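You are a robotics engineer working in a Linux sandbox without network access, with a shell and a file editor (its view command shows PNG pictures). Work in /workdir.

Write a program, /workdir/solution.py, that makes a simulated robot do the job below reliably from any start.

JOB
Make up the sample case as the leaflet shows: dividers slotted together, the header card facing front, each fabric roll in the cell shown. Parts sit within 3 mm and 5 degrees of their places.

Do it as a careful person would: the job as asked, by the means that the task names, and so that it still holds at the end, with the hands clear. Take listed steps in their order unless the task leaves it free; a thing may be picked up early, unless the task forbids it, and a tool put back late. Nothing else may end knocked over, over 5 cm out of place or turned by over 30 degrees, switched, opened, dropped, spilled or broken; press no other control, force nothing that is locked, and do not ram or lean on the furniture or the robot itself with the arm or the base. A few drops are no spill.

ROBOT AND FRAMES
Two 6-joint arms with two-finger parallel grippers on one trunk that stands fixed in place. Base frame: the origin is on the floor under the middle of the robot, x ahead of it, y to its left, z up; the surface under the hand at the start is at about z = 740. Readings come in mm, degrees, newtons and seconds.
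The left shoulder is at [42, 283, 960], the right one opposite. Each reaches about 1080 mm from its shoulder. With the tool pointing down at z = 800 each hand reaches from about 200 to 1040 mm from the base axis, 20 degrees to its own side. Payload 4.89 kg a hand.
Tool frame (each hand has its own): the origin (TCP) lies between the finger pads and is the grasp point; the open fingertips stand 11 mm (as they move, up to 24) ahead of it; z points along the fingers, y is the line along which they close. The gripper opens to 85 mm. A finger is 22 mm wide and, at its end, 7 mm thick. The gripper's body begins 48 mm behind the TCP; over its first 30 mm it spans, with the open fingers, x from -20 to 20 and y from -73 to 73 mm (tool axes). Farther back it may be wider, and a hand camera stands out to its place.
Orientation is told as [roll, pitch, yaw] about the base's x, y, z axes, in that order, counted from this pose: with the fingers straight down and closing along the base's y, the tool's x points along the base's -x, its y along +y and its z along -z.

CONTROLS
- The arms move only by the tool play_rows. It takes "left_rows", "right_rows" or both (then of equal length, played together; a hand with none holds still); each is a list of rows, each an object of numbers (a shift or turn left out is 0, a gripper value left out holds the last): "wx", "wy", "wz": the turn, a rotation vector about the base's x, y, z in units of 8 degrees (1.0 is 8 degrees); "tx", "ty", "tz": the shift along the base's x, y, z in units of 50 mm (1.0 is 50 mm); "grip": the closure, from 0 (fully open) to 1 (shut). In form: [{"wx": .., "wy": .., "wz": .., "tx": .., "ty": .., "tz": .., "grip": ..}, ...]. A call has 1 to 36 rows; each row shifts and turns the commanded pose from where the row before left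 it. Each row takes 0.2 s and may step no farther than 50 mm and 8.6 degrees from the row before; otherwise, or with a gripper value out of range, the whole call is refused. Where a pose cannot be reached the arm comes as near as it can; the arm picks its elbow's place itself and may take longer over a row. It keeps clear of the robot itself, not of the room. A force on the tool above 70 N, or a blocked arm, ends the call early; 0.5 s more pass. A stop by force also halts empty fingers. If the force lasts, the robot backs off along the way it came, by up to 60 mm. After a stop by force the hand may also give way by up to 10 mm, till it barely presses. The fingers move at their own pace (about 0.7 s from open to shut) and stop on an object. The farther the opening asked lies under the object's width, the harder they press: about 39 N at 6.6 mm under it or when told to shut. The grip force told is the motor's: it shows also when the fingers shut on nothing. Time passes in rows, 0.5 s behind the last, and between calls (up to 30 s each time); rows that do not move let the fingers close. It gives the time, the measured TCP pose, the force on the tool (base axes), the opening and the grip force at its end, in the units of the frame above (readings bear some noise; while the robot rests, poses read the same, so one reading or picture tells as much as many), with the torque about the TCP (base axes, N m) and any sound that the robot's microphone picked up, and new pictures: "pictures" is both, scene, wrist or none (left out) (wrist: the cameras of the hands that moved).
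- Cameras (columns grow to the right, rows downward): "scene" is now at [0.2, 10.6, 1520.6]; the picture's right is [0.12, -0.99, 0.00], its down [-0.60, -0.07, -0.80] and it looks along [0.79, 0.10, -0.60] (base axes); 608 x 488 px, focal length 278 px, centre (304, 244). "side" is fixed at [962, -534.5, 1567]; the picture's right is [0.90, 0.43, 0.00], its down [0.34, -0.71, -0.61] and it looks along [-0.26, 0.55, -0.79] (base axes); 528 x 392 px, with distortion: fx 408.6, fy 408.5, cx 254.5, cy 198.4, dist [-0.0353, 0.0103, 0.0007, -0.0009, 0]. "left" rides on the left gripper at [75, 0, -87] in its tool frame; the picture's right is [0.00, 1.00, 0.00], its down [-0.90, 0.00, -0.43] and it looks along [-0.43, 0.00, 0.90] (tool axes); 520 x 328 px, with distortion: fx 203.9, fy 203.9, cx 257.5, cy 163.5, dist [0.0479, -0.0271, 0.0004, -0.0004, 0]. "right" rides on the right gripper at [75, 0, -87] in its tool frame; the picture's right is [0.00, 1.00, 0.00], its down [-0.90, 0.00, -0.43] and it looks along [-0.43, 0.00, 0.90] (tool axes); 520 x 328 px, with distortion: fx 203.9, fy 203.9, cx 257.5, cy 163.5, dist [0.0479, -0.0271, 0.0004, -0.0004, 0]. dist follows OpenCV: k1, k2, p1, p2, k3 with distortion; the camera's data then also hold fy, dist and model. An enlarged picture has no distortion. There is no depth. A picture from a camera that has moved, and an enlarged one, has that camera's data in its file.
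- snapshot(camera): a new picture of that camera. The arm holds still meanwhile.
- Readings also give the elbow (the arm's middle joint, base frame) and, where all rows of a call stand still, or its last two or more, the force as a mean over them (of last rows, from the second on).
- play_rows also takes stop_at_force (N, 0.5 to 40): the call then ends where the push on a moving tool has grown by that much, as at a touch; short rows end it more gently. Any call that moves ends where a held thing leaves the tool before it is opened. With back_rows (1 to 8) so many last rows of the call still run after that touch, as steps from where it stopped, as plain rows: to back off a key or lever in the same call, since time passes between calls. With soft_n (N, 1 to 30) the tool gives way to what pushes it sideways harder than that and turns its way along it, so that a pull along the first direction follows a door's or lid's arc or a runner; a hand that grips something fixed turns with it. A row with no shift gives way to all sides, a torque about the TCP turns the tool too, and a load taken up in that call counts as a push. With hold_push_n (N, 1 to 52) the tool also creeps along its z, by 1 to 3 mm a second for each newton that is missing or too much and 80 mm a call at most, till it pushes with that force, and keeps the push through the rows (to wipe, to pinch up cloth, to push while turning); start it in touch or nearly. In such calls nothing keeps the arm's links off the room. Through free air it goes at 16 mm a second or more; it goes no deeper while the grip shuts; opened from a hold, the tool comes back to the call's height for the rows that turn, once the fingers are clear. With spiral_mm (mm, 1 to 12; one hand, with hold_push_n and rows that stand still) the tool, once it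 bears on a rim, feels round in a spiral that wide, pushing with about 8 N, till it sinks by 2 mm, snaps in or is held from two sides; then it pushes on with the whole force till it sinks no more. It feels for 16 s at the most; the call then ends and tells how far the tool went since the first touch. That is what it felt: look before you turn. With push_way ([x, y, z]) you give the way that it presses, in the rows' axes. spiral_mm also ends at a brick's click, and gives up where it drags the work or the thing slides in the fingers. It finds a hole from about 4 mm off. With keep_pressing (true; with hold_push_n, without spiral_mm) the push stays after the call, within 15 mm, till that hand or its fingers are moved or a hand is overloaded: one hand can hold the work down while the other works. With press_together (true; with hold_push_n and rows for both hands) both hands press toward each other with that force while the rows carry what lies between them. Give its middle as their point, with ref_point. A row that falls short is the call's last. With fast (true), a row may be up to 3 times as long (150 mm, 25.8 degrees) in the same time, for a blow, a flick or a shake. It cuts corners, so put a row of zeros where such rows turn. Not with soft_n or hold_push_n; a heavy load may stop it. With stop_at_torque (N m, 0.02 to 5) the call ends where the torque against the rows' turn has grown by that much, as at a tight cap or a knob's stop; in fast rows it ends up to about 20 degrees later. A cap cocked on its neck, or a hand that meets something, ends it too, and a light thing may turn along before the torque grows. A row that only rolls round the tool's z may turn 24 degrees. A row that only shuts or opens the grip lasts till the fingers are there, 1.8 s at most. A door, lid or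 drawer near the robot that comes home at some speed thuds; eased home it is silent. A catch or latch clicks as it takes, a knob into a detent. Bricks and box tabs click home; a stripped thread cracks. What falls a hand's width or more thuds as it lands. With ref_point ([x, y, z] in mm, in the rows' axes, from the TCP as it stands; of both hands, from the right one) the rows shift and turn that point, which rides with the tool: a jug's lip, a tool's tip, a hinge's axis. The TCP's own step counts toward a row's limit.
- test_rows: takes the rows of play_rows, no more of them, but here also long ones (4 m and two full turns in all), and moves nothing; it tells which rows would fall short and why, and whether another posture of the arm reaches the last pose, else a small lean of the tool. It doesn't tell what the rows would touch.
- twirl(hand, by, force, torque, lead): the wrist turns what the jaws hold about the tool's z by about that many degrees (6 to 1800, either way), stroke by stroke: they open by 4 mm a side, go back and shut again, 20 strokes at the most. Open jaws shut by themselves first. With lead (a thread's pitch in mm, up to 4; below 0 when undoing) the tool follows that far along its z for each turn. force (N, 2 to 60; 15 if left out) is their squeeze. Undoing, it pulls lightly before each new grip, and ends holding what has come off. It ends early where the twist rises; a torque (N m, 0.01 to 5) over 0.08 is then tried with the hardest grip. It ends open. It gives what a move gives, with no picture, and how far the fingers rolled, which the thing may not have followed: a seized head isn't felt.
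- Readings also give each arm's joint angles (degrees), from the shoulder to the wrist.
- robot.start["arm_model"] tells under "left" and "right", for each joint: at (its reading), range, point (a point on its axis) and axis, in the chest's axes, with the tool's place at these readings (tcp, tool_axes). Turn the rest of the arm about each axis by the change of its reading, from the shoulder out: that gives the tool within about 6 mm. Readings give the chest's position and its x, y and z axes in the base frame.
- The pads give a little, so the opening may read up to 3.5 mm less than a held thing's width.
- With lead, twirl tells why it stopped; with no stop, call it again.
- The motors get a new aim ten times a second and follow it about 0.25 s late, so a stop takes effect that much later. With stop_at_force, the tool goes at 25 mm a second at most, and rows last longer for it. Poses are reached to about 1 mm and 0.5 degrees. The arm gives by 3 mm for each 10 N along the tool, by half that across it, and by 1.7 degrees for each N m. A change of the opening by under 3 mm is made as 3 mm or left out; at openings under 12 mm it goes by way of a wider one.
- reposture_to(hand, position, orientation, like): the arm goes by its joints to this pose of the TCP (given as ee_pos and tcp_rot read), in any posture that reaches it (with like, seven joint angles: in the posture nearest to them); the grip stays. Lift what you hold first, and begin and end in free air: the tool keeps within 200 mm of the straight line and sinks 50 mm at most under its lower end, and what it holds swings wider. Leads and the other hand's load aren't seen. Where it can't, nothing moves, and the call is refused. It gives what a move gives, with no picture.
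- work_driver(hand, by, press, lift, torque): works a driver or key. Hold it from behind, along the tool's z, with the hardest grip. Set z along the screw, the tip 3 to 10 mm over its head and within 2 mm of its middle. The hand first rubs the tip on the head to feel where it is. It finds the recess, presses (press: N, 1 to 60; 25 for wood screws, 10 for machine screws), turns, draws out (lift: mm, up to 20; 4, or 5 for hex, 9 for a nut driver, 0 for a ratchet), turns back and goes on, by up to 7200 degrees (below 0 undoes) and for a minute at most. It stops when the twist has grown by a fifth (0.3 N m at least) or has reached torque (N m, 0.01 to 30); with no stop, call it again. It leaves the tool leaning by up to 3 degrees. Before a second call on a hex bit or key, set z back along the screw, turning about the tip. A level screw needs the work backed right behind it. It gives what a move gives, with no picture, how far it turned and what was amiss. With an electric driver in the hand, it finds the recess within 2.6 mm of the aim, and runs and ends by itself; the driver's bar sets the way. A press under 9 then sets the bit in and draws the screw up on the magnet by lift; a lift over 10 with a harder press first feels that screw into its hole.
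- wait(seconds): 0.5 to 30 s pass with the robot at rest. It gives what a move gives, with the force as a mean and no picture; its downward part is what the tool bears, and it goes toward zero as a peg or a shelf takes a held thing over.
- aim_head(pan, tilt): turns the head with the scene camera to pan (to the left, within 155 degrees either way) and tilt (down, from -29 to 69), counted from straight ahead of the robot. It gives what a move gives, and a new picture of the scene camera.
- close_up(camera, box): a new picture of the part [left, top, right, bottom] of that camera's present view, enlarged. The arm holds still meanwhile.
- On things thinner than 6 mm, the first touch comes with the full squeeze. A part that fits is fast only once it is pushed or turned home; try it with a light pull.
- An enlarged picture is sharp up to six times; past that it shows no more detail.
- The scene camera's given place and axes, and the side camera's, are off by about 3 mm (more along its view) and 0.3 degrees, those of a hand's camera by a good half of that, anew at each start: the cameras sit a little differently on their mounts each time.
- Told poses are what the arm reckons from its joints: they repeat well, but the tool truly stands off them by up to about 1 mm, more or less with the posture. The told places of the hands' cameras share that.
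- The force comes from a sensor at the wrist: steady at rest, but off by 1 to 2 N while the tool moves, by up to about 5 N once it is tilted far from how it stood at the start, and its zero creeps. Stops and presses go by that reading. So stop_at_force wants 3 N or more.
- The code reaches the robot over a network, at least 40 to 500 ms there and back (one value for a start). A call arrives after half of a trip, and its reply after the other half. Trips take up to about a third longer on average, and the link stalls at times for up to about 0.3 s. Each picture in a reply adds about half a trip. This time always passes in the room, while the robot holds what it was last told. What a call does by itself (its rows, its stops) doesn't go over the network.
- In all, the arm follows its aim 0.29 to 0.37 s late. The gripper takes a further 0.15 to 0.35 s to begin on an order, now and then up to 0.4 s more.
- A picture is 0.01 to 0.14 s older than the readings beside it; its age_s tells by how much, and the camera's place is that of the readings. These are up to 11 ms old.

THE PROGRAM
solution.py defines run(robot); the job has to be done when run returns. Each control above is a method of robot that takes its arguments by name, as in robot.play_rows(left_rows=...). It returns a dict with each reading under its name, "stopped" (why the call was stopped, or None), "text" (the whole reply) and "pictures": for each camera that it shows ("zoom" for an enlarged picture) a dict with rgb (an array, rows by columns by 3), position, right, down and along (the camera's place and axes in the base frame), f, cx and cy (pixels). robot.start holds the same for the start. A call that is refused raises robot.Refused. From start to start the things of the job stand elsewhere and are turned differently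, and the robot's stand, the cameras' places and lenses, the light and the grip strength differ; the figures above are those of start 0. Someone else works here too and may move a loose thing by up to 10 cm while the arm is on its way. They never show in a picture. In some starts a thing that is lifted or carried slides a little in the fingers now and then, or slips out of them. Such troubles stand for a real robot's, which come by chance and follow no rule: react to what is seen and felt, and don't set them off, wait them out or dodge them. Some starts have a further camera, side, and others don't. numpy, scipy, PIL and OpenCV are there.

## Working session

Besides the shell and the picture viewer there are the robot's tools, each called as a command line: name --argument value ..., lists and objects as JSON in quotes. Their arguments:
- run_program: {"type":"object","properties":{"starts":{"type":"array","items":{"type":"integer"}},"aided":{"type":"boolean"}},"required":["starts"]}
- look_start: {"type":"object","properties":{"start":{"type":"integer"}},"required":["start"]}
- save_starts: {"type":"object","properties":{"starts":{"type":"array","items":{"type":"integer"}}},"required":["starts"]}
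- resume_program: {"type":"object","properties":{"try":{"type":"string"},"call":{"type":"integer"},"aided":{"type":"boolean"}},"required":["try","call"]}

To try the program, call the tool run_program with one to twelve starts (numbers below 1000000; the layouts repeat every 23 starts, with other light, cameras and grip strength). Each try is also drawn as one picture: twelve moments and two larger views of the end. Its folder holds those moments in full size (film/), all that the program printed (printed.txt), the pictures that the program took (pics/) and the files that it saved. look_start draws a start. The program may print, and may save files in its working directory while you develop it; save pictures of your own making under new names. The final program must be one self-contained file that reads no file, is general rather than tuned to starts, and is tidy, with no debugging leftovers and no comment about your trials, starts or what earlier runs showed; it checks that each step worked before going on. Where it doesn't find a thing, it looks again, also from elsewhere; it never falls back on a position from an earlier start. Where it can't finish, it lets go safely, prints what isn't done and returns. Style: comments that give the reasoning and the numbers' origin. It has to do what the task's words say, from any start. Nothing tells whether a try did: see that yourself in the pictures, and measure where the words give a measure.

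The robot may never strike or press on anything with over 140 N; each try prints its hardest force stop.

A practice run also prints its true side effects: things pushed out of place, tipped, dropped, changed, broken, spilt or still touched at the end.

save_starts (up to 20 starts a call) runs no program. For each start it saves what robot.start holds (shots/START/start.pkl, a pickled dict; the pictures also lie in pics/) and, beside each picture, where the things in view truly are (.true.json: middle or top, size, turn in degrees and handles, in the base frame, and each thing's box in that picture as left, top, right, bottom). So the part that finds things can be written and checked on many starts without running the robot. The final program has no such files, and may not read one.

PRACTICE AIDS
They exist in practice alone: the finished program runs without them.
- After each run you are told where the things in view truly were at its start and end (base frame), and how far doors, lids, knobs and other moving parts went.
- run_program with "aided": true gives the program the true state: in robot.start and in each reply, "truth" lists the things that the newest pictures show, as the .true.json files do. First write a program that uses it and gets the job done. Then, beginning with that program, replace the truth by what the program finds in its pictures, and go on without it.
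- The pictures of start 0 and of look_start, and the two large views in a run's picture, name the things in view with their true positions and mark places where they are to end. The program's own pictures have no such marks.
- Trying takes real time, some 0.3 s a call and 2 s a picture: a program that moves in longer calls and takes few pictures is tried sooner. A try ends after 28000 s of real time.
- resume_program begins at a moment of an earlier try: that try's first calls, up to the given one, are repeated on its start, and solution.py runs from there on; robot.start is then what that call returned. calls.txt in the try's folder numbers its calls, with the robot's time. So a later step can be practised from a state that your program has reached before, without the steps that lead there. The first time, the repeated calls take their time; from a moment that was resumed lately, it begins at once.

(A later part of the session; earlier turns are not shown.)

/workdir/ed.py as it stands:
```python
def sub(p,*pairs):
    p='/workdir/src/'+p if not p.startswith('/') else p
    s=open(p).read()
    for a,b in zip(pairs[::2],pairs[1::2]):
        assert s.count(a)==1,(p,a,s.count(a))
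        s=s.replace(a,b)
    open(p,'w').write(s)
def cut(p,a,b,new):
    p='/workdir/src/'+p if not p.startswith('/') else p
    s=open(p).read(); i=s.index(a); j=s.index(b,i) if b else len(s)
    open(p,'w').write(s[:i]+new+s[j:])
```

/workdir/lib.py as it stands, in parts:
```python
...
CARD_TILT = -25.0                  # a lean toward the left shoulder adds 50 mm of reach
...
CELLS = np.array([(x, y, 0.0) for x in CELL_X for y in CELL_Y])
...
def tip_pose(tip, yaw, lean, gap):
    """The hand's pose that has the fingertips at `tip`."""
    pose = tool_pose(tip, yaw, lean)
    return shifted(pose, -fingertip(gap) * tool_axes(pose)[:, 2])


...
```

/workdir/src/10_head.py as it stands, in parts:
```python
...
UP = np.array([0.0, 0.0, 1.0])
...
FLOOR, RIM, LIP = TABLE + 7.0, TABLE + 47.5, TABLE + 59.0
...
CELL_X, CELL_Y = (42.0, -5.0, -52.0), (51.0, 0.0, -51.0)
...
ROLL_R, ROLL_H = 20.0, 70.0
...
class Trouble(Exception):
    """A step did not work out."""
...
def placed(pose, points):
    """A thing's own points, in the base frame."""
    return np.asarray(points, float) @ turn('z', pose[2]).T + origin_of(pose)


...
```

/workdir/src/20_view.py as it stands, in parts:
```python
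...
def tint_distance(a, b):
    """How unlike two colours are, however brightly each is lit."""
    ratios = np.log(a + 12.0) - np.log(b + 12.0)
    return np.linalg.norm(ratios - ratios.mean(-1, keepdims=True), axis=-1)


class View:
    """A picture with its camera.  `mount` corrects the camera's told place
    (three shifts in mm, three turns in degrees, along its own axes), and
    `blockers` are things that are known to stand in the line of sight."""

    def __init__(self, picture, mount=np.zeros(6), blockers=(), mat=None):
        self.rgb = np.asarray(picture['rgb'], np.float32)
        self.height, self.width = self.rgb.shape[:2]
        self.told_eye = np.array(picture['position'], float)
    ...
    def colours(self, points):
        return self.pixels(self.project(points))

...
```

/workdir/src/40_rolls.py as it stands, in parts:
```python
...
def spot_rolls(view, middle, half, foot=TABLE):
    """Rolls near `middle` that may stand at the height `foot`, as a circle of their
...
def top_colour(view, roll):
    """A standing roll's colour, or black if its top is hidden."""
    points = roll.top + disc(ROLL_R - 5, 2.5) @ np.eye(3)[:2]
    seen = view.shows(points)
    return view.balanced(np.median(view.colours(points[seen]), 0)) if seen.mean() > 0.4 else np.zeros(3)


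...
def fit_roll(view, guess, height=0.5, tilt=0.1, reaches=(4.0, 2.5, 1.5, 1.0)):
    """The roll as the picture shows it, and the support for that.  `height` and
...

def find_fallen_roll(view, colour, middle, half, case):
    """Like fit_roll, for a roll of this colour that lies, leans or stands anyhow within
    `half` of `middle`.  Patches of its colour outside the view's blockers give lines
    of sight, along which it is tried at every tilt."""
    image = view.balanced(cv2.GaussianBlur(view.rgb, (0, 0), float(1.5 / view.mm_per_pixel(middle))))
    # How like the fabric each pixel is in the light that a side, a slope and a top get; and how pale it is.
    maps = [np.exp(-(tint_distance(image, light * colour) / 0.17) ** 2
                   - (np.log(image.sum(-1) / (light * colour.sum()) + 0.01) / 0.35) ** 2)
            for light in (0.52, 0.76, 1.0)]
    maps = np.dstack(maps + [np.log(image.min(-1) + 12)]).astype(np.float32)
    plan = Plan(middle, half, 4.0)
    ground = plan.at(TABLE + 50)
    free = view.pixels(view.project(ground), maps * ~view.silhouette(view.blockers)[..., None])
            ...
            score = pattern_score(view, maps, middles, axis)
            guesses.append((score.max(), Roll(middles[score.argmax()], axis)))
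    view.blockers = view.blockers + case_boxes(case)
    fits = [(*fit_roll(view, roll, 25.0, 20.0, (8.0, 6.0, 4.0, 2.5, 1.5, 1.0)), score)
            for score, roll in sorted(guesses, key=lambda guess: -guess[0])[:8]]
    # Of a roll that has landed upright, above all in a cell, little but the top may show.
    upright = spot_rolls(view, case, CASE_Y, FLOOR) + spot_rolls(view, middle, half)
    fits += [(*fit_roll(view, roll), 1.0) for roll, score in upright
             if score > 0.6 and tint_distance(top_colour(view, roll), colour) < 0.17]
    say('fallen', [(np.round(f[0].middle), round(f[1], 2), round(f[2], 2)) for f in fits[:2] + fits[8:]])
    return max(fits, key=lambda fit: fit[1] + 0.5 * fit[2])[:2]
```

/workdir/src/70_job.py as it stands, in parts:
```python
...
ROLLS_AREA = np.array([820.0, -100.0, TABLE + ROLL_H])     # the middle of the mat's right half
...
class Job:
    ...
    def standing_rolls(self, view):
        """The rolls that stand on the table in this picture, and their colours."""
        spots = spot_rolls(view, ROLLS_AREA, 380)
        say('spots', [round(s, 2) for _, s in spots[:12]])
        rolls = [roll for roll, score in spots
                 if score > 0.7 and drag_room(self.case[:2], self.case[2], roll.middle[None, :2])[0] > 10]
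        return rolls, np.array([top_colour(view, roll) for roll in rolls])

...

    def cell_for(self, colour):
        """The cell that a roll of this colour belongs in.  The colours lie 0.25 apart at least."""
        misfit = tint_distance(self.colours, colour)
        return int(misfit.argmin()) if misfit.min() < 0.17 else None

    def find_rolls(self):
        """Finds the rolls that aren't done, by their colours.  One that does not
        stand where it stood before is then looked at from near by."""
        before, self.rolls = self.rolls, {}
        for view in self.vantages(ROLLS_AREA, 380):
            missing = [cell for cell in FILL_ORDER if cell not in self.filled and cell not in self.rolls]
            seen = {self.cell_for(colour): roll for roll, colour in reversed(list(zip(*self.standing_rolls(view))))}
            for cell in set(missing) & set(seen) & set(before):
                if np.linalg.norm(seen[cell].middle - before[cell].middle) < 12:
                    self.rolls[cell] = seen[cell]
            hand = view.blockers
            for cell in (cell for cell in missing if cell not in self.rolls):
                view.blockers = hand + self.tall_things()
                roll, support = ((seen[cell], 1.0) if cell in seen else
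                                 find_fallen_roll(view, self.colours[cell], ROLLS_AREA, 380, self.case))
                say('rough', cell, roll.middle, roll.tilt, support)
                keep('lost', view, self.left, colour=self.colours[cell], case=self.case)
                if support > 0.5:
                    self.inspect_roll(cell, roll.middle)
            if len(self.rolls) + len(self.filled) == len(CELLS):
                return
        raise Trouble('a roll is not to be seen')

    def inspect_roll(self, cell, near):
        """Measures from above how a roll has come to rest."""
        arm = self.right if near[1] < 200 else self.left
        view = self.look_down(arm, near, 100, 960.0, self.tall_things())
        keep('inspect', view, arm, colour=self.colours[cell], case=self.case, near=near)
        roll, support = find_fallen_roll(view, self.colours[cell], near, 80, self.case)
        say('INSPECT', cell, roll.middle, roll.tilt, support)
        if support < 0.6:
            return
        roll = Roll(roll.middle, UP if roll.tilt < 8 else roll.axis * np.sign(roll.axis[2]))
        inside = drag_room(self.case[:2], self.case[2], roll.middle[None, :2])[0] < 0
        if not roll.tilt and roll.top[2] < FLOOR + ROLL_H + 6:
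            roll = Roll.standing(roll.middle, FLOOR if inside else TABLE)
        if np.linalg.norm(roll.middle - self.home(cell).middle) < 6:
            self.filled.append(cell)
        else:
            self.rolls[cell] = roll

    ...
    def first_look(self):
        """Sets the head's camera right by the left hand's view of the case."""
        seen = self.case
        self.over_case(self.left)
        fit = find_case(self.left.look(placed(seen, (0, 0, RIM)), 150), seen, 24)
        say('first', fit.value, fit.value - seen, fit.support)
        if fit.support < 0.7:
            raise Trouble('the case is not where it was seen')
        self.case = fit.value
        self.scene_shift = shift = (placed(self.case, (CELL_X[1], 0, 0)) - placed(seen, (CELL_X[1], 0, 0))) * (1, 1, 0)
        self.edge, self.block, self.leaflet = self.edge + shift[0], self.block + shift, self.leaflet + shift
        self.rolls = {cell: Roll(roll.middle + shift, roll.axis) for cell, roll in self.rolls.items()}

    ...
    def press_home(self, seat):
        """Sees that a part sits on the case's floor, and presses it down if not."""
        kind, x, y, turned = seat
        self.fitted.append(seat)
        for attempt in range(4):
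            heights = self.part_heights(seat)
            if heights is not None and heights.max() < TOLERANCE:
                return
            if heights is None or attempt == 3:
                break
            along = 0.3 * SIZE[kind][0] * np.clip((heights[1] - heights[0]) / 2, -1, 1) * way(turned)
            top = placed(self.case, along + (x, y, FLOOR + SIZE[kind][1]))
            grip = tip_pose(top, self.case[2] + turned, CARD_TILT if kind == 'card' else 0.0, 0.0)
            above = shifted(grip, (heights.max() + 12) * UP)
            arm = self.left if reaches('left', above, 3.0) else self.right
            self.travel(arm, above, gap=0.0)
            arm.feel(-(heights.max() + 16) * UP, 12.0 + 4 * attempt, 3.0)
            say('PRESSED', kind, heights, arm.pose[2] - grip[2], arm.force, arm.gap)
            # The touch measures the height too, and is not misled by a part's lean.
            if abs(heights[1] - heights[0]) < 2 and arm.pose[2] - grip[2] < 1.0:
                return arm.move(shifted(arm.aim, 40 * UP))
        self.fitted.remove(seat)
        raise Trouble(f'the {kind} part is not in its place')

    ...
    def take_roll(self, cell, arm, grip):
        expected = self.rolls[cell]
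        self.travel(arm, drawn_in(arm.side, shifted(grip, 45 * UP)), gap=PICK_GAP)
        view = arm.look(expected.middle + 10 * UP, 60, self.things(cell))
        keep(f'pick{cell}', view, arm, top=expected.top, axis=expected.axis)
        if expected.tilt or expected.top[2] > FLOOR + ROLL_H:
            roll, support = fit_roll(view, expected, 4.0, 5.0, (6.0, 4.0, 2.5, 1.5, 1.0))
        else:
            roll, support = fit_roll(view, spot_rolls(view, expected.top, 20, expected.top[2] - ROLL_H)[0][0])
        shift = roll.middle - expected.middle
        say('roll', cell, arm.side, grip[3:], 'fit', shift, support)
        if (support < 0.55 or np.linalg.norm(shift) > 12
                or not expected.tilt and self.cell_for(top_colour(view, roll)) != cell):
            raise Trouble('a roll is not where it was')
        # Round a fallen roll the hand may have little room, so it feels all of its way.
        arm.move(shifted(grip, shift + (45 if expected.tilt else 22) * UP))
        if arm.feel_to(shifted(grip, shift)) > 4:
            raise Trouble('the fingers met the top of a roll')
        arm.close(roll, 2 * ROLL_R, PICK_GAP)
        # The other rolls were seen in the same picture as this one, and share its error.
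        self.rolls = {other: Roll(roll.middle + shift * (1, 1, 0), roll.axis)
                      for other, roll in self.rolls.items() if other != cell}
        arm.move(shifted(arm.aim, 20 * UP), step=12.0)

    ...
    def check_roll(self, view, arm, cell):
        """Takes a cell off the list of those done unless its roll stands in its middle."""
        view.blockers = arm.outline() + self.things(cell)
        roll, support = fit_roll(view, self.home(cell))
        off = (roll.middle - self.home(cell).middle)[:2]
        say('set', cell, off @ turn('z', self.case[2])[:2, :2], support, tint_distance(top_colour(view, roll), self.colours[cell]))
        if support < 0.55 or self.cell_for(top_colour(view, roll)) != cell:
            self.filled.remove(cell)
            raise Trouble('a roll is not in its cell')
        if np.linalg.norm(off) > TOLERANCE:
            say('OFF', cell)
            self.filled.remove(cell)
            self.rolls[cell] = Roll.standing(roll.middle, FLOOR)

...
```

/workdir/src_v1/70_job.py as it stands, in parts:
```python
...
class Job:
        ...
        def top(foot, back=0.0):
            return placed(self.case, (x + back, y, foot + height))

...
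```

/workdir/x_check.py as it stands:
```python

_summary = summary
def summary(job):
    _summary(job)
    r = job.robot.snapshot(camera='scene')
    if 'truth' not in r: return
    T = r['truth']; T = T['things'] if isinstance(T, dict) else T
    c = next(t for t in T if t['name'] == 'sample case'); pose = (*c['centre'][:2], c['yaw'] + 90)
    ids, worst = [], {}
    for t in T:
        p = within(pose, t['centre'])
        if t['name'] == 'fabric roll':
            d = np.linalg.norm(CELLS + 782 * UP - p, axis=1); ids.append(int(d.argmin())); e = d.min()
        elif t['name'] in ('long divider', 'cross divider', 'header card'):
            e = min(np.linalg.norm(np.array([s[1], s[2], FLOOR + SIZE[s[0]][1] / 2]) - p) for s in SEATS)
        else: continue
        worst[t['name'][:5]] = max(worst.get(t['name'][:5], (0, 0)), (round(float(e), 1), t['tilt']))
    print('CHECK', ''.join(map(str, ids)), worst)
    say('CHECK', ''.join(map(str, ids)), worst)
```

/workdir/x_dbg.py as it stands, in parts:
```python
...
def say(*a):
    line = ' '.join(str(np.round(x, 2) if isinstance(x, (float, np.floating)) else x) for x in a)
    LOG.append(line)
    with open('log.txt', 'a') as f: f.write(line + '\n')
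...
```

```bash
cd /workdir; python3 - <<'E'
from ed import *
sub('70_job.py','''        self.scene_shift = shift = (placed(self.case, (CELL_X[1], 0, 0)) - placed(seen, (CELL_X[1], 0, 0))) * (1, 1, 0)
''','''        middle = placed(self.case[:3], (CELL_X[1], 0, RIM))
        self.scene_shift = middle - placed(seen, (CELL_X[1], 0, RIM))
        # An error in the head's height had moved everything along its line of sight.
        sight = middle - self.head.eye
        shift = self.scene_shift - self.scene_shift[2] / sight[2] * sight
''','''        """The cell that a roll of this colour belongs in.  The colours lie 0.25 apart at least."""
        misfit = tint_distance(self.colours, colour)
        return int(misfit.argmin()) if misfit.min() < 0.17 else None
''','''        return likest(self.colours, colour)
''','''            roll, support = fit_roll(view, spot_rolls(view, expected.top, 20, expected.top[2] - ROLL_H)[0][0])
        shift = roll.middle - expected.middle
''','''            roll, support = fit_roll(view, spot_rolls(view, expected.top, 24, expected.top[2] - ROLL_H)[0][0])
        shift, colour = roll.middle - expected.middle, top_colour(view, roll)
''','''        if (support < 0.55 or np.linalg.norm(shift) > 12
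                or not expected.tilt and self.cell_for(top_colour(view, roll)) != cell):
            raise Trouble('a roll is not where it was')
''','''        if support < 0.55 or (np.linalg.norm(shift) > 12 if expected.tilt else likest(self.colours, colour) != cell):
            raise Trouble('a roll is not where it was')
        if not expected.tilt:                      # the head's picture may have been too bright to show its tint
            self.colours[cell] = colour * self.colours[cell].sum() / colour.sum()
''','''find_fallen_roll(view, self.colours[cell], ROLLS_AREA, 380, self.case))''','''find_fallen_roll(view, self.colours, cell, ROLLS_AREA, 380, self.case))''',
'''find_fallen_roll(view, self.colours[cell], near, 80, self.case)''','''find_fallen_roll(view, self.colours, cell, near, 80, self.case)''',
'''            grip = tip_pose(top, self.case[2] + turned, CARD_TILT if kind == 'card' else 0.0, 0.0)
''','''            # Leaning fingers touch with a corner, 8 mm from their middle.
            lean = CARD_TILT if kind == 'card' else 0.0
            grip = tip_pose(top + 8 * abs(np.sin(np.radians(lean))) * UP, self.case[2] + turned, lean, 0.0)
''')
sub('70_job.py','''    def cell_for(self, colour):
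        return likest(self.colours, colour)

''','','''seen = {self.cell_for(colour): roll for roll, colour in reversed(list(zip(*self.standing_rolls(view))))}''',
'''seen = {likest(self.colours, colour): roll
                    for roll, colour in reversed(list(zip(*self.standing_rolls(view))))}''',
'''self.cell_for(top_colour(view, roll)) != cell:
            self.filled''','''likest(self.colours, top_colour(view, roll)) != cell:
            self.filled''')
sub('20_view.py','''class View:''','''def likest(colours, colour):
    """Which of the rolls' colours this is, if any.  They lie 0.25 apart at least,
    and a camera that is driven into white shifts the yellow by up to 0.2."""
    misfit = tint_distance(colours, colour)
    return int(misfit.argmin()) if misfit.min() < 0.25 and colour.any() else None


class View:''')
sub('40_rolls.py','''def find_fallen_roll(view, colour, middle, half, case):
    """Like fit_roll, for a roll of this colour that lies, leans or stands anyhow within
    `half` of `middle`.  Patches of its colour outside the view's blockers give lines
    of sight, along which it is tried at every tilt."""
''','''def find_fallen_roll(view, colours, which, middle, half, case):
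    """Like fit_roll, for the roll with one of these colours that lies, leans or stands
    anyhow within `half` of `middle`.  Patches of its colour outside the view's blockers
    give lines of sight, along which it is tried at every tilt."""
    colour = colours[which]
''','''tint_distance(top_colour(view, roll), colour) < 0.17]''','''likest(colours, top_colour(view, roll)) == which]''')
sub('/workdir/x_check.py',"""e = d.min()
""","""e = d.min(); say('TRUE', int(d.argmin()), (p - CELLS[d.argmin()])[:2])
""")
E
grep -n "cell_for" src/*.py; ./build.sh x_dbg.py x_check.py
```

```text
(no output)
```

run_program --starts '[71,73,81,82,83,84,85,86,87,88,89,90]' --aided true

```text
start 71: the program ran to its end; ended at 499 s after 330 calls; force stops 0; side effects: none; picture: runs/024_start71/film.png
truly, at the start (base frame, mm): sample case middle [835.0, 128.0, 769.0], turned 91.0 degrees; long divider middle [762.0, 384.0, 768.0], turned -111.0 degrees; cross divider middle [836.0, 355.0, 768.0], turned -111.0 degrees; long divider middle [799.0, 369.0, 768.0], turned -111.0 degrees; cross divider middle [874.0, 340.0, 768.0], turned -111.0 degrees; header card middle [908.0, 326.0, 810.0], turned -111.0 degrees; fabric roll middle [928.0, -131.0, 775.0], turned -88.0 degrees; fabric roll middle [940.0, -195.0, 775.0], turned -76.0 degrees; fabric roll middle [791.0, -114.0, 775.0], turned -96.0 degrees; fabric roll middle [934.0, -30.0, 775.0], turned -97.0 degrees; fabric roll middle [630.0, -189.0, 775.0], turned -64.0 degrees; fabric roll middle [857.0, -118.0, 775.0], turned 61.0 degrees; fabric roll middle [706.0, -152.0, 775.0], turned -82.0 degrees; fabric roll middle [825.0, -190.0, 775.0], turned -74.0 degrees; fabric roll middle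 [681.0, -28.0, 775.0], turned -54.0 degrees; slotted block middle [836.0, 355.0, 750.0], turned -111.0 degrees
truly, at the end (base frame, mm): sample case middle [825.0, 106.0, 769.0], turned -64.0 degrees; long divider middle [842.0, 114.0, 767.0], turned -64.0 degrees; cross divider middle [832.0, 81.0, 767.0], turned -154.0 degrees; long divider middle [800.0, 93.0, 767.0], turned -64.0 degrees; cross divider middle [810.0, 126.0, 767.0], turned -154.0 degrees; header card middle [894.0, 140.0, 809.0], turned -64.0 degrees; fabric roll middle [840.0, 170.0, 782.0], turned -21.0 degrees; fabric roll middle [863.0, 123.0, 782.0], turned -24.0 degrees; fabric roll middle [884.0, 77.0, 782.0], turned -53.0 degrees; fabric roll middle [799.0, 148.0, 782.0], turned -55.0 degrees; fabric roll middle [820.0, 102.0, 782.0], turned -19.0 degrees; fabric roll middle [843.0, 57.0, 782.0], turned 106.0 degrees; fabric roll middle [756.0, 129.0, 782.0], turned -38.0 degrees; fabric roll middle [778.0, 82.0, 782.0], turned -25.0 degrees; fabric roll middle [800.0, 36.0, 782.0], turned -20.0 degrees
The case is made up.
OFF 4
TROUBLE a roll is not where it was
INSPECT 7 [ 747.14 -185.28  773.4 ] 0.04 0.88
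CHECK 012345678 {'long ': (0.8, 0), 'cross': (1.0, 0), 'heade': (0.6, 0), 'fabri': (1.9, 0)}

start 73: the program ran to its end; ended at 566 s after 341 calls; force stops 0; side effects: none; picture: runs/024_start73/film.png
truly, at the start (base frame, mm): sample case middle [830.0, -20.0, 769.0], turned -89.0 degrees; long divider middle [773.0, 182.0, 768.0], turned -76.0 degrees; cross divider middle [850.0, 202.0, 768.0], turned -76.0 degrees; long divider middle [811.0, 192.0, 768.0], turned -76.0 degrees; cross divider middle [889.0, 212.0, 768.0], turned -76.0 degrees; header card middle [925.0, 221.0, 810.0], turned -76.0 degrees; fabric roll middle [866.0, -278.0, 775.0], turned -91.0 degrees; fabric roll middle [920.0, -337.0, 775.0], turned -82.0 degrees; fabric roll middle [756.0, -171.0, 775.0], turned 103.0 degrees; fabric roll middle [925.0, -166.0, 775.0], turned -97.0 degrees; fabric roll middle [702.0, -255.0, 775.0], turned 165.0 degrees; fabric roll middle [927.0, -253.0, 775.0], turned -68.0 degrees; fabric roll middle [780.0, -320.0, 775.0], turned -114.0 degrees; fabric roll middle [856.0, -375.0, 775.0], turned -91.0 degrees; fabric roll middle [826.0, -219.0, 775.0], turned -92.0 degrees; slotted block middle [850.0, 202.0, 750.0], turned -76.0 degrees
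truly, at the end (base frame, mm): sample case middle [827.0, -20.0, 769.0], turned -84.0 degrees; long divider middle [846.0, -18.0, 767.0], turned -84.0 degrees; cross divider middle [825.0, -46.0, 767.0], turned -174.0 degrees; long divider middle [799.0, -23.0, 767.0], turned -84.0 degrees; cross divider middle [820.0, 5.0, 767.0], turned -173.0 degrees; header card middle [904.0, -10.0, 809.0], turned -84.0 degrees; fabric roll middle [864.0, 34.0, 782.0], turned -54.0 degrees; fabric roll middle [869.0, -15.0, 782.0], turned -42.0 degrees; fabric roll middle [875.0, -67.0, 782.0], turned 129.0 degrees; fabric roll middle [816.0, 29.0, 782.0], turned -67.0 degrees; fabric roll middle [822.0, -21.0, 782.0], turned -163.0 degrees; fabric roll middle [828.0, -72.0, 782.0], turned -33.0 degrees; fabric roll middle [769.0, 24.0, 782.0], turned -76.0 degrees; fabric roll middle [776.0, -27.0, 782.0], turned 42.0 degrees; fabric roll middle [781.0, -77.0, 782.0], turned -60.0 degrees
The case is made up.
DROP left [807.   82.7 871.9   0.2  -0.1 100.9] from [772.6 181.2 795.4] 3.5 stopped in row 5 (left hand): the held thing left the tool; the commanded pose is now the mea
TROUBLE the left hand lost what it held
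DROP left [846.6 -18.9 810.3   0.    0.2  96.5] from [773.5 181.6 796. ] 17.6 stopped in row 10 (left hand): the force on the tool changed by as much as was asked; the co
TROUBLE the left hand lost what it held
TROUBLE the left hand did not get there: stopped in row 3 (left hand): the held thing left the tool; the commanded pose is now the measured one
OFF 7
CHECK 012345678 {'long ': (0.6, 0), 'cross': (0.7, 0), 'heade': (2.1, 0), 'fabri': (1.7, 0)}

start 81: the program ran to its end; ended at 433 s after 293 calls; force stops 0; side effects: none; picture: runs/024_start81/film.png
truly, at the start (base frame, mm): sample case middle [855.0, -25.0, 769.0], turned -95.0 degrees; long divider middle [793.0, 187.0, 768.0], turned -103.0 degrees; cross divider middle [871.0, 170.0, 768.0], turned -103.0 degrees; long divider middle [832.0, 178.0, 768.0], turned -103.0 degrees; cross divider middle [910.0, 161.0, 768.0], turned -103.0 degrees; header card middle [946.0, 153.0, 810.0], turned -103.0 degrees; fabric roll middle [867.0, -258.0, 775.0], turned 93.0 degrees; fabric roll middle [1004.0, -248.0, 775.0], turned -118.0 degrees; fabric roll middle [777.0, -179.0, 775.0], turned -110.0 degrees; fabric roll middle [931.0, -165.0, 775.0], turned -91.0 degrees; fabric roll middle [721.0, -308.0, 775.0], turned -72.0 degrees; fabric roll middle [936.0, -265.0, 775.0], turned -79.0 degrees; fabric roll middle [702.0, -213.0, 775.0], turned 128.0 degrees; fabric roll middle [964.0, -355.0, 775.0], turned -57.0 degrees; fabric roll middle [850.0, -158.0, 775.0], turned -95.0 degrees; slotted block middle [871.0, 170.0, 750.0], turned -103.0 degrees
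truly, at the end (base frame, mm): sample case middle [816.0, -32.0, 769.0], turned -83.0 degrees; long divider middle [835.0, -29.0, 767.0], turned -83.0 degrees; cross divider middle [815.0, -58.0, 767.0], turned -173.0 degrees; long divider middle [788.0, -36.0, 767.0], turned -83.0 degrees; cross divider middle [809.0, -8.0, 767.0], turned -173.0 degrees; header card middle [893.0, -22.0, 809.0], turned -83.0 degrees; fabric roll middle [852.0, 23.0, 782.0], turned 129.0 degrees; fabric roll middle [857.0, -27.0, 782.0], turned -81.0 degrees; fabric roll middle [864.0, -78.0, 782.0], turned -82.0 degrees; fabric roll middle [805.0, 18.0, 782.0], turned -60.0 degrees; fabric roll middle [811.0, -33.0, 782.0], turned -35.0 degrees; fabric roll middle [817.0, -84.0, 782.0], turned -42.0 degrees; fabric roll middle [758.0, 11.0, 782.0], turned 157.0 degrees; fabric roll middle [764.0, -39.0, 782.0], turned -14.0 degrees; fabric roll middle [770.0, -91.0, 782.0], turned -66.0 degrees
The case is made up.
CHECK 012345678 {'long ': (1.0, 0), 'cross': (1.3, 0), 'heade': (1.0, 0), 'fabri': (2.1, 0)}

start 82: the program ran to its end; ended at 418 s after 294 calls; force stops 0; side effects: none; picture: runs/024_start82/film.png
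truly, at the start (base frame, mm): sample case middle [823.0, 11.0, 769.0], turned -84.0 degrees; long divider middle [748.0, 224.0, 768.0], turned -105.0 degrees; cross divider middle [825.0, 203.0, 768.0], turned -105.0 degrees; long divider middle [787.0, 213.0, 768.0], turned -105.0 degrees; cross divider middle [864.0, 192.0, 768.0], turned -105.0 degrees; header card middle [900.0, 183.0, 810.0], turned -105.0 degrees; fabric roll middle [865.0, -230.0, 775.0], turned -86.0 degrees; fabric roll middle [1041.0, -216.0, 775.0], turned -111.0 degrees; fabric roll middle [772.0, -146.0, 775.0], turned -173.0 degrees; fabric roll middle [973.0, -70.0, 775.0], turned 12.0 degrees; fabric roll middle [750.0, -330.0, 775.0], turned 3.0 degrees; fabric roll middle [927.0, -236.0, 775.0], turned -76.0 degrees; fabric roll middle [706.0, -141.0, 775.0], turned -125.0 degrees; fabric roll middle [839.0, -330.0, 775.0], turned -128.0 degrees; fabric roll middle [927.0, -152.0, 775.0], turned -66.0 degrees; slotted block middle [825.0, 203.0, 750.0], turned -105.0 degrees
truly, at the end (base frame, mm): sample case middle [823.0, 11.0, 769.0], turned -84.0 degrees; long divider middle [841.0, 13.0, 767.0], turned -84.0 degrees; cross divider middle [821.0, -14.0, 767.0], turned -174.0 degrees; long divider middle [795.0, 9.0, 767.0], turned -84.0 degrees; cross divider middle [816.0, 37.0, 767.0], turned -174.0 degrees; header card middle [899.0, 20.0, 809.0], turned -84.0 degrees; fabric roll middle [858.0, 66.0, 782.0], turned -53.0 degrees; fabric roll middle [865.0, 14.0, 782.0], turned -77.0 degrees; fabric roll middle [869.0, -37.0, 782.0], turned -148.0 degrees; fabric roll middle [812.0, 61.0, 782.0], turned 2.0 degrees; fabric roll middle [818.0, 10.0, 782.0], turned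 42.0 degrees; fabric roll middle [823.0, -41.0, 782.0], turned -42.0 degrees; fabric roll middle [767.0, 55.0, 782.0], turned -102.0 degrees; fabric roll middle [771.0, 6.0, 782.0], turned -89.0 degrees; fabric roll middle [776.0, -45.0, 782.0], turned -37.0 degrees
The case is made up.
CHECK 012345678 {'long ': (1.0, 0), 'cross': (1.3, 0), 'heade': (1.2, 0), 'fabri': (2.0, 0)}

start 83: the program ran to its end; ended at 493 s after 334 calls; force stops 0; side effects: none; picture: runs/024_start83/film.png
truly, at the start (base frame, mm): sample case middle [874.0, 62.0, 769.0], turned -108.0 degrees; long divider middle [808.0, 276.0, 768.0], turned -97.0 degrees; cross divider middle [887.0, 266.0, 768.0], turned -97.0 degrees; long divider middle [848.0, 271.0, 768.0], turned -97.0 degrees; cross divider middle [927.0, 260.0, 768.0], turned -97.0 degrees; header card middle [964.0, 256.0, 810.0], turned -97.0 degrees; fabric roll middle [859.0, -169.0, 775.0], turned -128.0 degrees; fabric roll middle [826.0, -314.0, 775.0], turned 25.0 degrees; fabric roll middle [722.0, -16.0, 775.0], turned -125.0 degrees; fabric roll middle [974.0, -87.0, 775.0], turned -95.0 degrees; fabric roll middle [672.0, -144.0, 775.0], turned -76.0 degrees; fabric roll middle [950.0, -190.0, 775.0], turned -123.0 degrees; fabric roll middle [773.0, -175.0, 775.0], turned -90.0 degrees; fabric roll middle [748.0, -267.0, 775.0], turned -79.0 degrees; fabric roll middle [790.0, -90.0, 775.0], turned -106.0 degrees
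truly, at the end (base frame, mm): sample case middle [849.0, 54.0, 769.0], turned -84.0 degrees; long divider middle [868.0, 56.0, 767.0], turned -84.0 degrees; cross divider middle [847.0, 28.0, 767.0], turned -174.0 degrees; long divider middle [821.0, 52.0, 767.0], turned -84.0 degrees; cross divider middle [842.0, 79.0, 767.0], turned -174.0 degrees; header card middle [926.0, 62.0, 809.0], turned -84.0 degrees; fabric roll middle [885.0, 109.0, 782.0], turned -100.0 degrees; fabric roll middle [890.0, 58.0, 782.0], turned 64.0 degrees; fabric roll middle [895.0, 8.0, 782.0], turned -110.0 degrees; fabric roll middle [838.0, 104.0, 782.0], turned -70.0 degrees; fabric roll middle [843.0, 53.0, 782.0], turned -54.0 degrees; fabric roll middle [849.0, 2.0, 782.0], turned -92.0 degrees; fabric roll middle [791.0, 99.0, 782.0], turned -53.0 degrees; fabric roll middle [797.0, 48.0, 782.0], turned -46.0 degrees; fabric roll middle [802.0, -3.0, 782.0], turned -85.0 degrees
The case is made up.
OFF 6
CHECK 012345678 {'long ': (1.0, 0), 'cross': (0.7, 0), 'heade': (0.7, 0), 'fabri': (1.1, 0)}

start 84: the program ran to its end; ended at 479 s after 295 calls; force stops 0; side effects: none; picture: runs/024_start84/film.png
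truly, at the start (base frame, mm): sample case middle [795.0, 113.0, 769.0], turned -92.0 degrees; long divider middle [716.0, 313.0, 768.0], turned -87.0 degrees; cross divider middle [796.0, 317.0, 768.0], turned -87.0 degrees; long divider middle [756.0, 315.0, 768.0], turned -87.0 degrees; cross divider middle [836.0, 319.0, 768.0], turned -87.0 degrees; header card middle [873.0, 320.0, 810.0], turned -87.0 degrees; fabric roll middle [766.0, -127.0, 775.0], turned -61.0 degrees; fabric roll middle [857.0, -193.0, 775.0], turned -101.0 degrees; fabric roll middle [674.0, -53.0, 775.0], turned -106.0 degrees; fabric roll middle [837.0, -20.0, 775.0], turned -158.0 degrees; fabric roll middle [584.0, -73.0, 775.0], turned -111.0 degrees; fabric roll middle [834.0, -83.0, 775.0], turned 4.0 degrees; fabric roll middle [557.0, 4.0, 775.0], turned -92.0 degrees; fabric roll middle [652.0, -178.0, 775.0], turned -62.0 degrees; fabric roll middle [757.0, -15.0, 775.0], turned -97.0 degrees; slotted block middle [796.0, 317.0, 750.0], turned -87.0 degrees
truly, at the end (base frame, mm): sample case middle [795.0, 113.0, 769.0], turned -91.0 degrees; long divider middle [814.0, 112.0, 767.0], turned -91.0 degrees; cross divider middle [790.0, 88.0, 767.0], turned 179.0 degrees; long divider middle [767.0, 114.0, 767.0], turned -91.0 degrees; cross divider middle [792.0, 139.0, 767.0], turned 179.0 degrees; header card middle [872.0, 112.0, 809.0], turned -91.0 degrees; fabric roll middle [839.0, 163.0, 782.0], turned -45.0 degrees; fabric roll middle [837.0, 112.0, 782.0], turned -78.0 degrees; fabric roll middle [835.0, 61.0, 782.0], turned -98.0 degrees; fabric roll middle [791.0, 164.0, 782.0], turned -176.0 degrees; fabric roll middle [789.0, 112.0, 782.0], turned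 -106.0 degrees; fabric roll middle [788.0, 62.0, 782.0], turned 19.0 degrees; fabric roll middle [745.0, 165.0, 782.0], turned -94.0 degrees; fabric roll middle [742.0, 114.0, 782.0], turned -46.0 degrees; fabric roll middle [742.0, 64.0, 782.0], turned -89.0 degrees
The case is made up.
CHECK 012345678 {'long ': (0.8, 0), 'cross': (1.6, 0), 'heade': (0.6, 0), 'fabri': (1.5, 0)}

start 85: the program ran to its end; ended at 471 s after 305 calls; force stops 0; side effects: none; picture: runs/024_start85/film.png
truly, at the start (base frame, mm): sample case middle [851.0, 157.0, 769.0], turned -105.0 degrees; long divider middle [676.0, 355.0, 768.0], turned -63.0 degrees; cross divider middle [747.0, 392.0, 768.0], turned -63.0 degrees; long divider middle [711.0, 374.0, 768.0], turned -63.0 degrees; cross divider middle [783.0, 410.0, 768.0], turned -63.0 degrees; header card middle [816.0, 427.0, 810.0], turned -63.0 degrees; fabric roll middle [794.0, -84.0, 775.0], turned -97.0 degrees; fabric roll middle [931.0, -142.0, 775.0], turned 155.0 degrees; fabric roll middle [687.0, 76.0, 775.0], turned -109.0 degrees; fabric roll middle [894.0, -1.0, 775.0], turned -90.0 degrees; fabric roll middle [713.0, -157.0, 775.0], turned -97.0 degrees; fabric roll middle [897.0, -66.0, 775.0], turned -65.0 degrees; fabric roll middle [617.0, 17.0, 775.0], turned -63.0 degrees; fabric roll middle [791.0, -171.0, 775.0], turned 131.0 degrees; fabric roll middle [738.0, -17.0, 775.0], turned 104.0 degrees; slotted block middle [747.0, 392.0, 750.0], turned -63.0 degrees
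truly, at the end (base frame, mm): sample case middle [837.0, 140.0, 769.0], turned -87.0 degrees; long divider middle [856.0, 141.0, 767.0], turned -87.0 degrees; cross divider middle [834.0, 114.0, 767.0], turned -177.0 degrees; long divider middle [809.0, 139.0, 767.0], turned -87.0 degrees; cross divider middle [831.0, 166.0, 767.0], turned -177.0 degrees; header card middle [914.0, 145.0, 809.0], turned -88.0 degrees; fabric roll middle [877.0, 193.0, 782.0], turned -79.0 degrees; fabric roll middle [879.0, 142.0, 782.0], turned -180.0 degrees; fabric roll middle [881.0, 91.0, 782.0], turned -105.0 degrees; fabric roll middle [830.0, 191.0, 782.0], turned -104.0 degrees; fabric roll middle [831.0, 140.0, 782.0], turned -75.0 degrees; fabric roll middle [835.0, 89.0, 782.0], turned -46.0 degrees; fabric roll middle [783.0, 189.0, 782.0], turned -58.0 degrees; fabric roll middle [784.0, 139.0, 782.0], turned 155.0 degrees; fabric roll middle [787.0, 86.0, 782.0], turned 116.0 degrees
The case is made up.
CHECK 012345678 {'long ': (0.7, 0), 'cross': (0.9, 0), 'heade': (1.1, 0), 'fabri': (2.0, 0)}

start 86: the program ran to its end; ended at 505 s after 307 calls; force stops 0; side effects: none; picture: runs/024_start86/film.png
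truly, at the start (base frame, mm): sample case middle [824.0, -31.0, 769.0], turned -83.0 degrees; long divider middle [782.0, 164.0, 768.0], turned -77.0 degrees; cross divider middle [860.0, 182.0, 768.0], turned -77.0 degrees; long divider middle [821.0, 173.0, 768.0], turned -77.0 degrees; cross divider middle [899.0, 191.0, 768.0], turned -77.0 degrees; header card middle [935.0, 199.0, 810.0], turned -77.0 degrees; fabric roll middle [857.0, -265.0, 775.0], turned -99.0 degrees; fabric roll middle [930.0, -386.0, 775.0], turned -93.0 degrees; fabric roll middle [687.0, -123.0, 775.0], turned -84.0 degrees; fabric roll middle [968.0, -166.0, 775.0], turned -73.0 degrees; fabric roll middle [713.0, -261.0, 775.0], turned -85.0 degrees; fabric roll middle [953.0, -248.0, 775.0], turned 101.0 degrees; fabric roll middle [764.0, -192.0, 775.0], turned -62.0 degrees; fabric roll middle [866.0, -331.0, 775.0], turned -92.0 degrees; fabric roll middle [897.0, -183.0, 775.0], turned -79.0 degrees
truly, at the end (base frame, mm): sample case middle [825.0, -30.0, 769.0], turned -82.0 degrees; long divider middle [843.0, -28.0, 767.0], turned -82.0 degrees; cross divider middle [823.0, -56.0, 767.0], turned -172.0 degrees; long divider middle [796.0, -34.0, 767.0], turned -82.0 degrees; cross divider middle [817.0, -6.0, 767.0], turned -172.0 degrees; header card middle [901.0, -19.0, 809.0], turned -82.0 degrees; fabric roll middle [859.0, 25.0, 782.0], turned -63.0 degrees; fabric roll middle [866.0, -25.0, 782.0], turned -47.0 degrees; fabric roll middle [872.0, -76.0, 782.0], turned -61.0 degrees; fabric roll middle [812.0, 19.0, 782.0], turned -41.0 degrees; fabric roll middle [818.0, -31.0, 782.0], turned -29.0 degrees; fabric roll middle [826.0, -82.0, 782.0], turned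 138.0 degrees; fabric roll middle [766.0, 12.0, 782.0], turned -33.0 degrees; fabric roll middle [772.0, -38.0, 782.0], turned -50.0 degrees; fabric roll middle [779.0, -88.0, 782.0], turned -47.0 degrees
The case is made up.
TROUBLE the right fingers closed to 0 mm, not 40
INSPECT 4 [ 669.92 -308.29  771.49] 0.29 0.95
CHECK 012345678 {'long ': (0.8, 0), 'cross': (0.7, 0), 'heade': (0.6, 0), 'fabri': (2.2, 0)}

start 87: the program ran to its end; ended at 534 s after 309 calls; force stops 0; side effects: none; picture: runs/024_start87/film.png
truly, at the start (base frame, mm): sample case middle [843.0, 126.0, 769.0], turned 93.0 degrees; long divider middle [795.0, 342.0, 768.0], turned -97.0 degrees; cross divider middle [875.0, 332.0, 768.0], turned -97.0 degrees; long divider middle [835.0, 337.0, 768.0], turned -97.0 degrees; cross divider middle [914.0, 328.0, 768.0], turned -97.0 degrees; header card middle [951.0, 323.0, 810.0], turned -97.0 degrees; fabric roll middle [796.0, -132.0, 775.0], turned 13.0 degrees; fabric roll middle [892.0, -210.0, 775.0], turned -67.0 degrees; fabric roll middle [636.0, 85.0, 775.0], turned -119.0 degrees; fabric roll middle [912.0, -41.0, 775.0], turned -132.0 degrees; fabric roll middle [634.0, -56.0, 775.0], turned -107.0 degrees; fabric roll middle [889.0, -132.0, 775.0], turned -127.0 degrees; fabric roll middle [705.0, -88.0, 775.0], turned -90.0 degrees; fabric roll middle [803.0, -219.0, 775.0], turned -123.0 degrees; fabric roll middle [832.0, -26.0, 775.0], turned -87.0 degrees
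truly, at the end (base frame, mm): sample case middle [797.0, 110.0, 769.0], turned -68.0 degrees; long divider middle [814.0, 117.0, 767.0], turned -68.0 degrees; cross divider middle [802.0, 85.0, 767.0], turned -158.0 degrees; long divider middle [771.0, 99.0, 767.0], turned -68.0 degrees; cross divider middle [783.0, 132.0, 767.0], turned -158.0 degrees; header card middle [868.0, 139.0, 809.0], turned -68.0 degrees; fabric roll middle [816.0, 172.0, 782.0], turned 53.0 degrees; fabric roll middle [836.0, 126.0, 782.0], turned -19.0 degrees; fabric roll middle [855.0, 77.0, 782.0], turned -70.0 degrees; fabric roll middle [774.0, 156.0, 782.0], turned -95.0 degrees; fabric roll middle [792.0, 108.0, 782.0], turned -75.0 degrees; fabric roll middle [812.0, 60.0, 782.0], turned -85.0 degrees; fabric roll middle [729.0, 138.0, 782.0], turned -55.0 degrees; fabric roll middle [749.0, 90.0, 782.0], turned -77.0 degrees; fabric roll middle [768.0, 43.0, 782.0], turned -52.0 degrees
The case is made up.
DROP right [722.   74.2 905.1   0.1 -27.3  49.9] from [628.7  78.8 814.9] 3.0 stopped in row 5 (right hand): the held thing left the tool; the commanded pose is now the m
TROUBLE the right hand lost what it held
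INSPECT 2 [649.48  96.43 773.39] 0.13 0.88
CHECK 012345678 {'long ': (0.5, 0), 'cross': (0.5, 0), 'heade': (0.7, 0), 'fabri': (1.4, 0)}

start 88: the program ran to its end; ended at 484 s after 297 calls; force stops 0; side effects: none; picture: runs/024_start88/film.png
truly, at the start (base frame, mm): sample case middle [831.0, 51.0, 769.0], turned -98.0 degrees; long divider middle [663.0, 281.0, 768.0], turned -96.0 degrees; cross divider middle [742.0, 272.0, 768.0], turned -96.0 degrees; long divider middle [703.0, 276.0, 768.0], turned -96.0 degrees; cross divider middle [782.0, 267.0, 768.0], turned -96.0 degrees; header card middle [819.0, 263.0, 810.0], turned -96.0 degrees; fabric roll middle [849.0, -173.0, 775.0], turned -76.0 degrees; fabric roll middle [991.0, -266.0, 775.0], turned -74.0 degrees; fabric roll middle [721.0, -111.0, 775.0], turned -97.0 degrees; fabric roll middle [990.0, -14.0, 775.0], turned -108.0 degrees; fabric roll middle [745.0, -242.0, 775.0], turned -122.0 degrees; fabric roll middle [934.0, -136.0, 775.0], turned -89.0 degrees; fabric roll middle [780.0, -117.0, 775.0], turned -88.0 degrees; fabric roll middle [867.0, -275.0, 775.0], turned 0.0 degrees; fabric roll middle [842.0, -110.0, 775.0], turned -93.0 degrees; slotted block middle [742.0, 272.0, 750.0], turned -96.0 degrees
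truly, at the end (base frame, mm): sample case middle [830.0, 50.0, 769.0], turned -93.0 degrees; long divider middle [802.0, 51.0, 767.0], turned -93.0 degrees; cross divider middle [824.0, 24.0, 767.0], turned 177.0 degrees; long divider middle [701.0, 276.0, 768.0], turned -97.0 degrees; cross divider middle [826.0, 75.0, 767.0], turned 177.0 degrees; header card middle [907.0, 48.0, 809.0], turned -93.0 degrees; fabric roll middle [873.0, 99.0, 782.0], turned -65.0 degrees; fabric roll middle [871.0, 47.0, 782.0], turned -47.0 degrees; fabric roll middle [869.0, -4.0, 782.0], turned -85.0 degrees; fabric roll middle [827.0, 100.0, 782.0], turned -94.0 degrees; fabric roll middle [823.0, 49.0, 782.0], turned -99.0 degrees; fabric roll middle [822.0, -2.0, 782.0], turned -69.0 degrees; fabric roll middle [779.0, 102.0, 782.0], turned -74.0 degrees; fabric roll middle [777.0, 52.0, 782.0], turned 28.0 degrees; fabric roll middle [774.0, 2.0, 782.0], turned -78.0 degrees
The case is made up.
PRESSED long [26.01 25.97] -3.37 [ 0.4 -0.1  0.5] 0.0
TROUBLE the card part is not in its place
CHECK 012345678 {'long ': (236.3, 0), 'cross': (0.9, 0), 'heade': (2.1, 0), 'fabri': (2.4, 0)}

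start 89: the program ran to its end; ended at 534 s after 308 calls; force stops 0; side effects: none; picture: runs/024_start89/film.png
truly, at the start (base frame, mm): sample case middle [764.0, 74.0, 769.0], turned -96.0 degrees; long divider middle [681.0, 298.0, 768.0], turned -104.0 degrees; cross divider middle [759.0, 278.0, 768.0], turned -104.0 degrees; long divider middle [720.0, 288.0, 768.0], turned -104.0 degrees; cross divider middle [797.0, 268.0, 768.0], turned -104.0 degrees; header card middle [833.0, 259.0, 810.0], turned -104.0 degrees; fabric roll middle [800.0, -169.0, 775.0], turned -95.0 degrees; fabric roll middle [872.0, -256.0, 775.0], turned -127.0 degrees; fabric roll middle [635.0, -72.0, 775.0], turned -82.0 degrees; fabric roll middle [908.0, 19.0, 775.0], turned -66.0 degrees; fabric roll middle [667.0, -170.0, 775.0], turned 91.0 degrees; fabric roll middle [891.0, -168.0, 775.0], turned -82.0 degrees; fabric roll middle [737.0, -154.0, 775.0], turned -78.0 degrees; fabric roll middle [760.0, -256.0, 775.0], turned -119.0 degrees; fabric roll middle [848.0, -77.0, 775.0], turned -80.0 degrees; slotted block middle [759.0, 278.0, 750.0], turned -104.0 degrees
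truly, at the end (base frame, mm): sample case middle [764.0, 73.0, 769.0], turned -96.0 degrees; long divider middle [783.0, 72.0, 767.0], turned -96.0 degrees; cross divider middle [757.0, 49.0, 767.0], turned 174.0 degrees; long divider middle [736.0, 76.0, 767.0], turned -96.0 degrees; cross divider middle [762.0, 99.0, 767.0], turned 174.0 degrees; header card middle [841.0, 66.0, 809.0], turned -96.0 degrees; fabric roll middle [811.0, 119.0, 782.0], turned -61.0 degrees; fabric roll middle [806.0, 69.0, 782.0], turned -104.0 degrees; fabric roll middle [800.0, 18.0, 782.0], turned -79.0 degrees; fabric roll middle [764.0, 125.0, 782.0], turned -119.0 degrees; fabric roll middle [759.0, 74.0, 782.0], turned 103.0 degrees; fabric roll middle [754.0, 22.0, 782.0], turned -64.0 degrees; fabric roll middle [717.0, 129.0, 782.0], turned -65.0 degrees; fabric roll middle [711.0, 79.0, 782.0], turned -98.0 degrees; fabric roll middle [706.0, 28.0, 782.0], turned -69.0 degrees
The case is made up.
OFF 0
CHECK 012345678 {'long ': (1.1, 0), 'cross': (1.1, 0), 'heade': (1.2, 0), 'fabri': (1.4, 0)}

start 90: the program ran to its end; ended at 538 s after 340 calls; force stops 0; side effects: none; picture: runs/024_start90/film.png
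truly, at the start (base frame, mm): sample case middle [842.0, 121.0, 769.0], turned -100.0 degrees; long divider middle [711.0, 382.0, 768.0], turned -111.0 degrees; cross divider middle [786.0, 353.0, 768.0], turned -111.0 degrees; long divider middle [748.0, 368.0, 768.0], turned -111.0 degrees; cross divider middle [823.0, 339.0, 768.0], turned -111.0 degrees; header card middle [858.0, 326.0, 810.0], turned -111.0 degrees; fabric roll middle [816.0, -106.0, 775.0], turned -81.0 degrees; fabric roll middle [985.0, -86.0, 775.0], turned -104.0 degrees; fabric roll middle [695.0, -21.0, 775.0], turned -141.0 degrees; fabric roll middle [906.0, -60.0, 775.0], turned -84.0 degrees; fabric roll middle [748.0, -264.0, 775.0], turned -13.0 degrees; fabric roll middle [878.0, -160.0, 775.0], turned -87.0 degrees; fabric roll middle [687.0, -152.0, 775.0], turned -66.0 degrees; fabric roll middle [839.0, -236.0, 775.0], turned -93.0 degrees; fabric roll middle [764.0, -27.0, 775.0], turned -100.0 degrees; slotted block middle [786.0, 353.0, 750.0], turned -111.0 degrees
truly, at the end (base frame, mm): sample case middle [843.0, 121.0, 769.0], turned -95.0 degrees; long divider middle [861.0, 119.0, 767.0], turned -95.0 degrees; cross divider middle [835.0, 95.0, 767.0], turned 175.0 degrees; long divider middle [815.0, 123.0, 767.0], turned -95.0 degrees; cross divider middle [840.0, 146.0, 767.0], turned 175.0 degrees; header card middle [920.0, 114.0, 809.0], turned -95.0 degrees; fabric roll middle [888.0, 168.0, 782.0], turned -68.0 degrees; fabric roll middle [883.0, 117.0, 782.0], turned -88.0 degrees; fabric roll middle [881.0, 66.0, 782.0], turned -138.0 degrees; fabric roll middle [842.0, 171.0, 782.0], turned -71.0 degrees; fabric roll middle [836.0, 121.0, 782.0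], turned 10.0 degrees; fabric roll middle [834.0, 69.0, 782.0], turned -69.0 degrees; fabric roll middle [795.0, 175.0, 782.0], turned -53.0 degrees; fabric roll middle [789.0, 124.0, 782.0], turned -70.0 degrees; fabric roll middle [786.0, 73.0, 782.0], turned -94.0 degrees
The case is made up.
DROP left [712.1 382.  819.7   0.1   0.1  69.2] from [712.2 382.  795. ] 1.3 None None
TROUBLE the left hand lost what it held
TROUBLE the left hand did not get there: stopped in row 1 (left hand): the held thing left the tool; the commanded pose is now the measured one
PRESSED card [41.49  0.58] 2.29 [ 1.2 -0.1  2.5] 0.0
PRESSED card [40.09 -0.15] 1.79 [ 1.4 -0.4 11.8] 0.0
DROP left [827.9 310.  871.7   0.1  -0.4  56.6] from [826.8 343.8 795.3] 2.8 stopped in row 4 (left hand): the held thing left the tool; the commanded pose is now the mea
TROUBLE the left hand lost what it held
CHECK 012345678 {'long ': (0.6, 0), 'cross': (1.3, 0), 'heade': (0.6, 0), 'fabri': (2.7, 0)}
```

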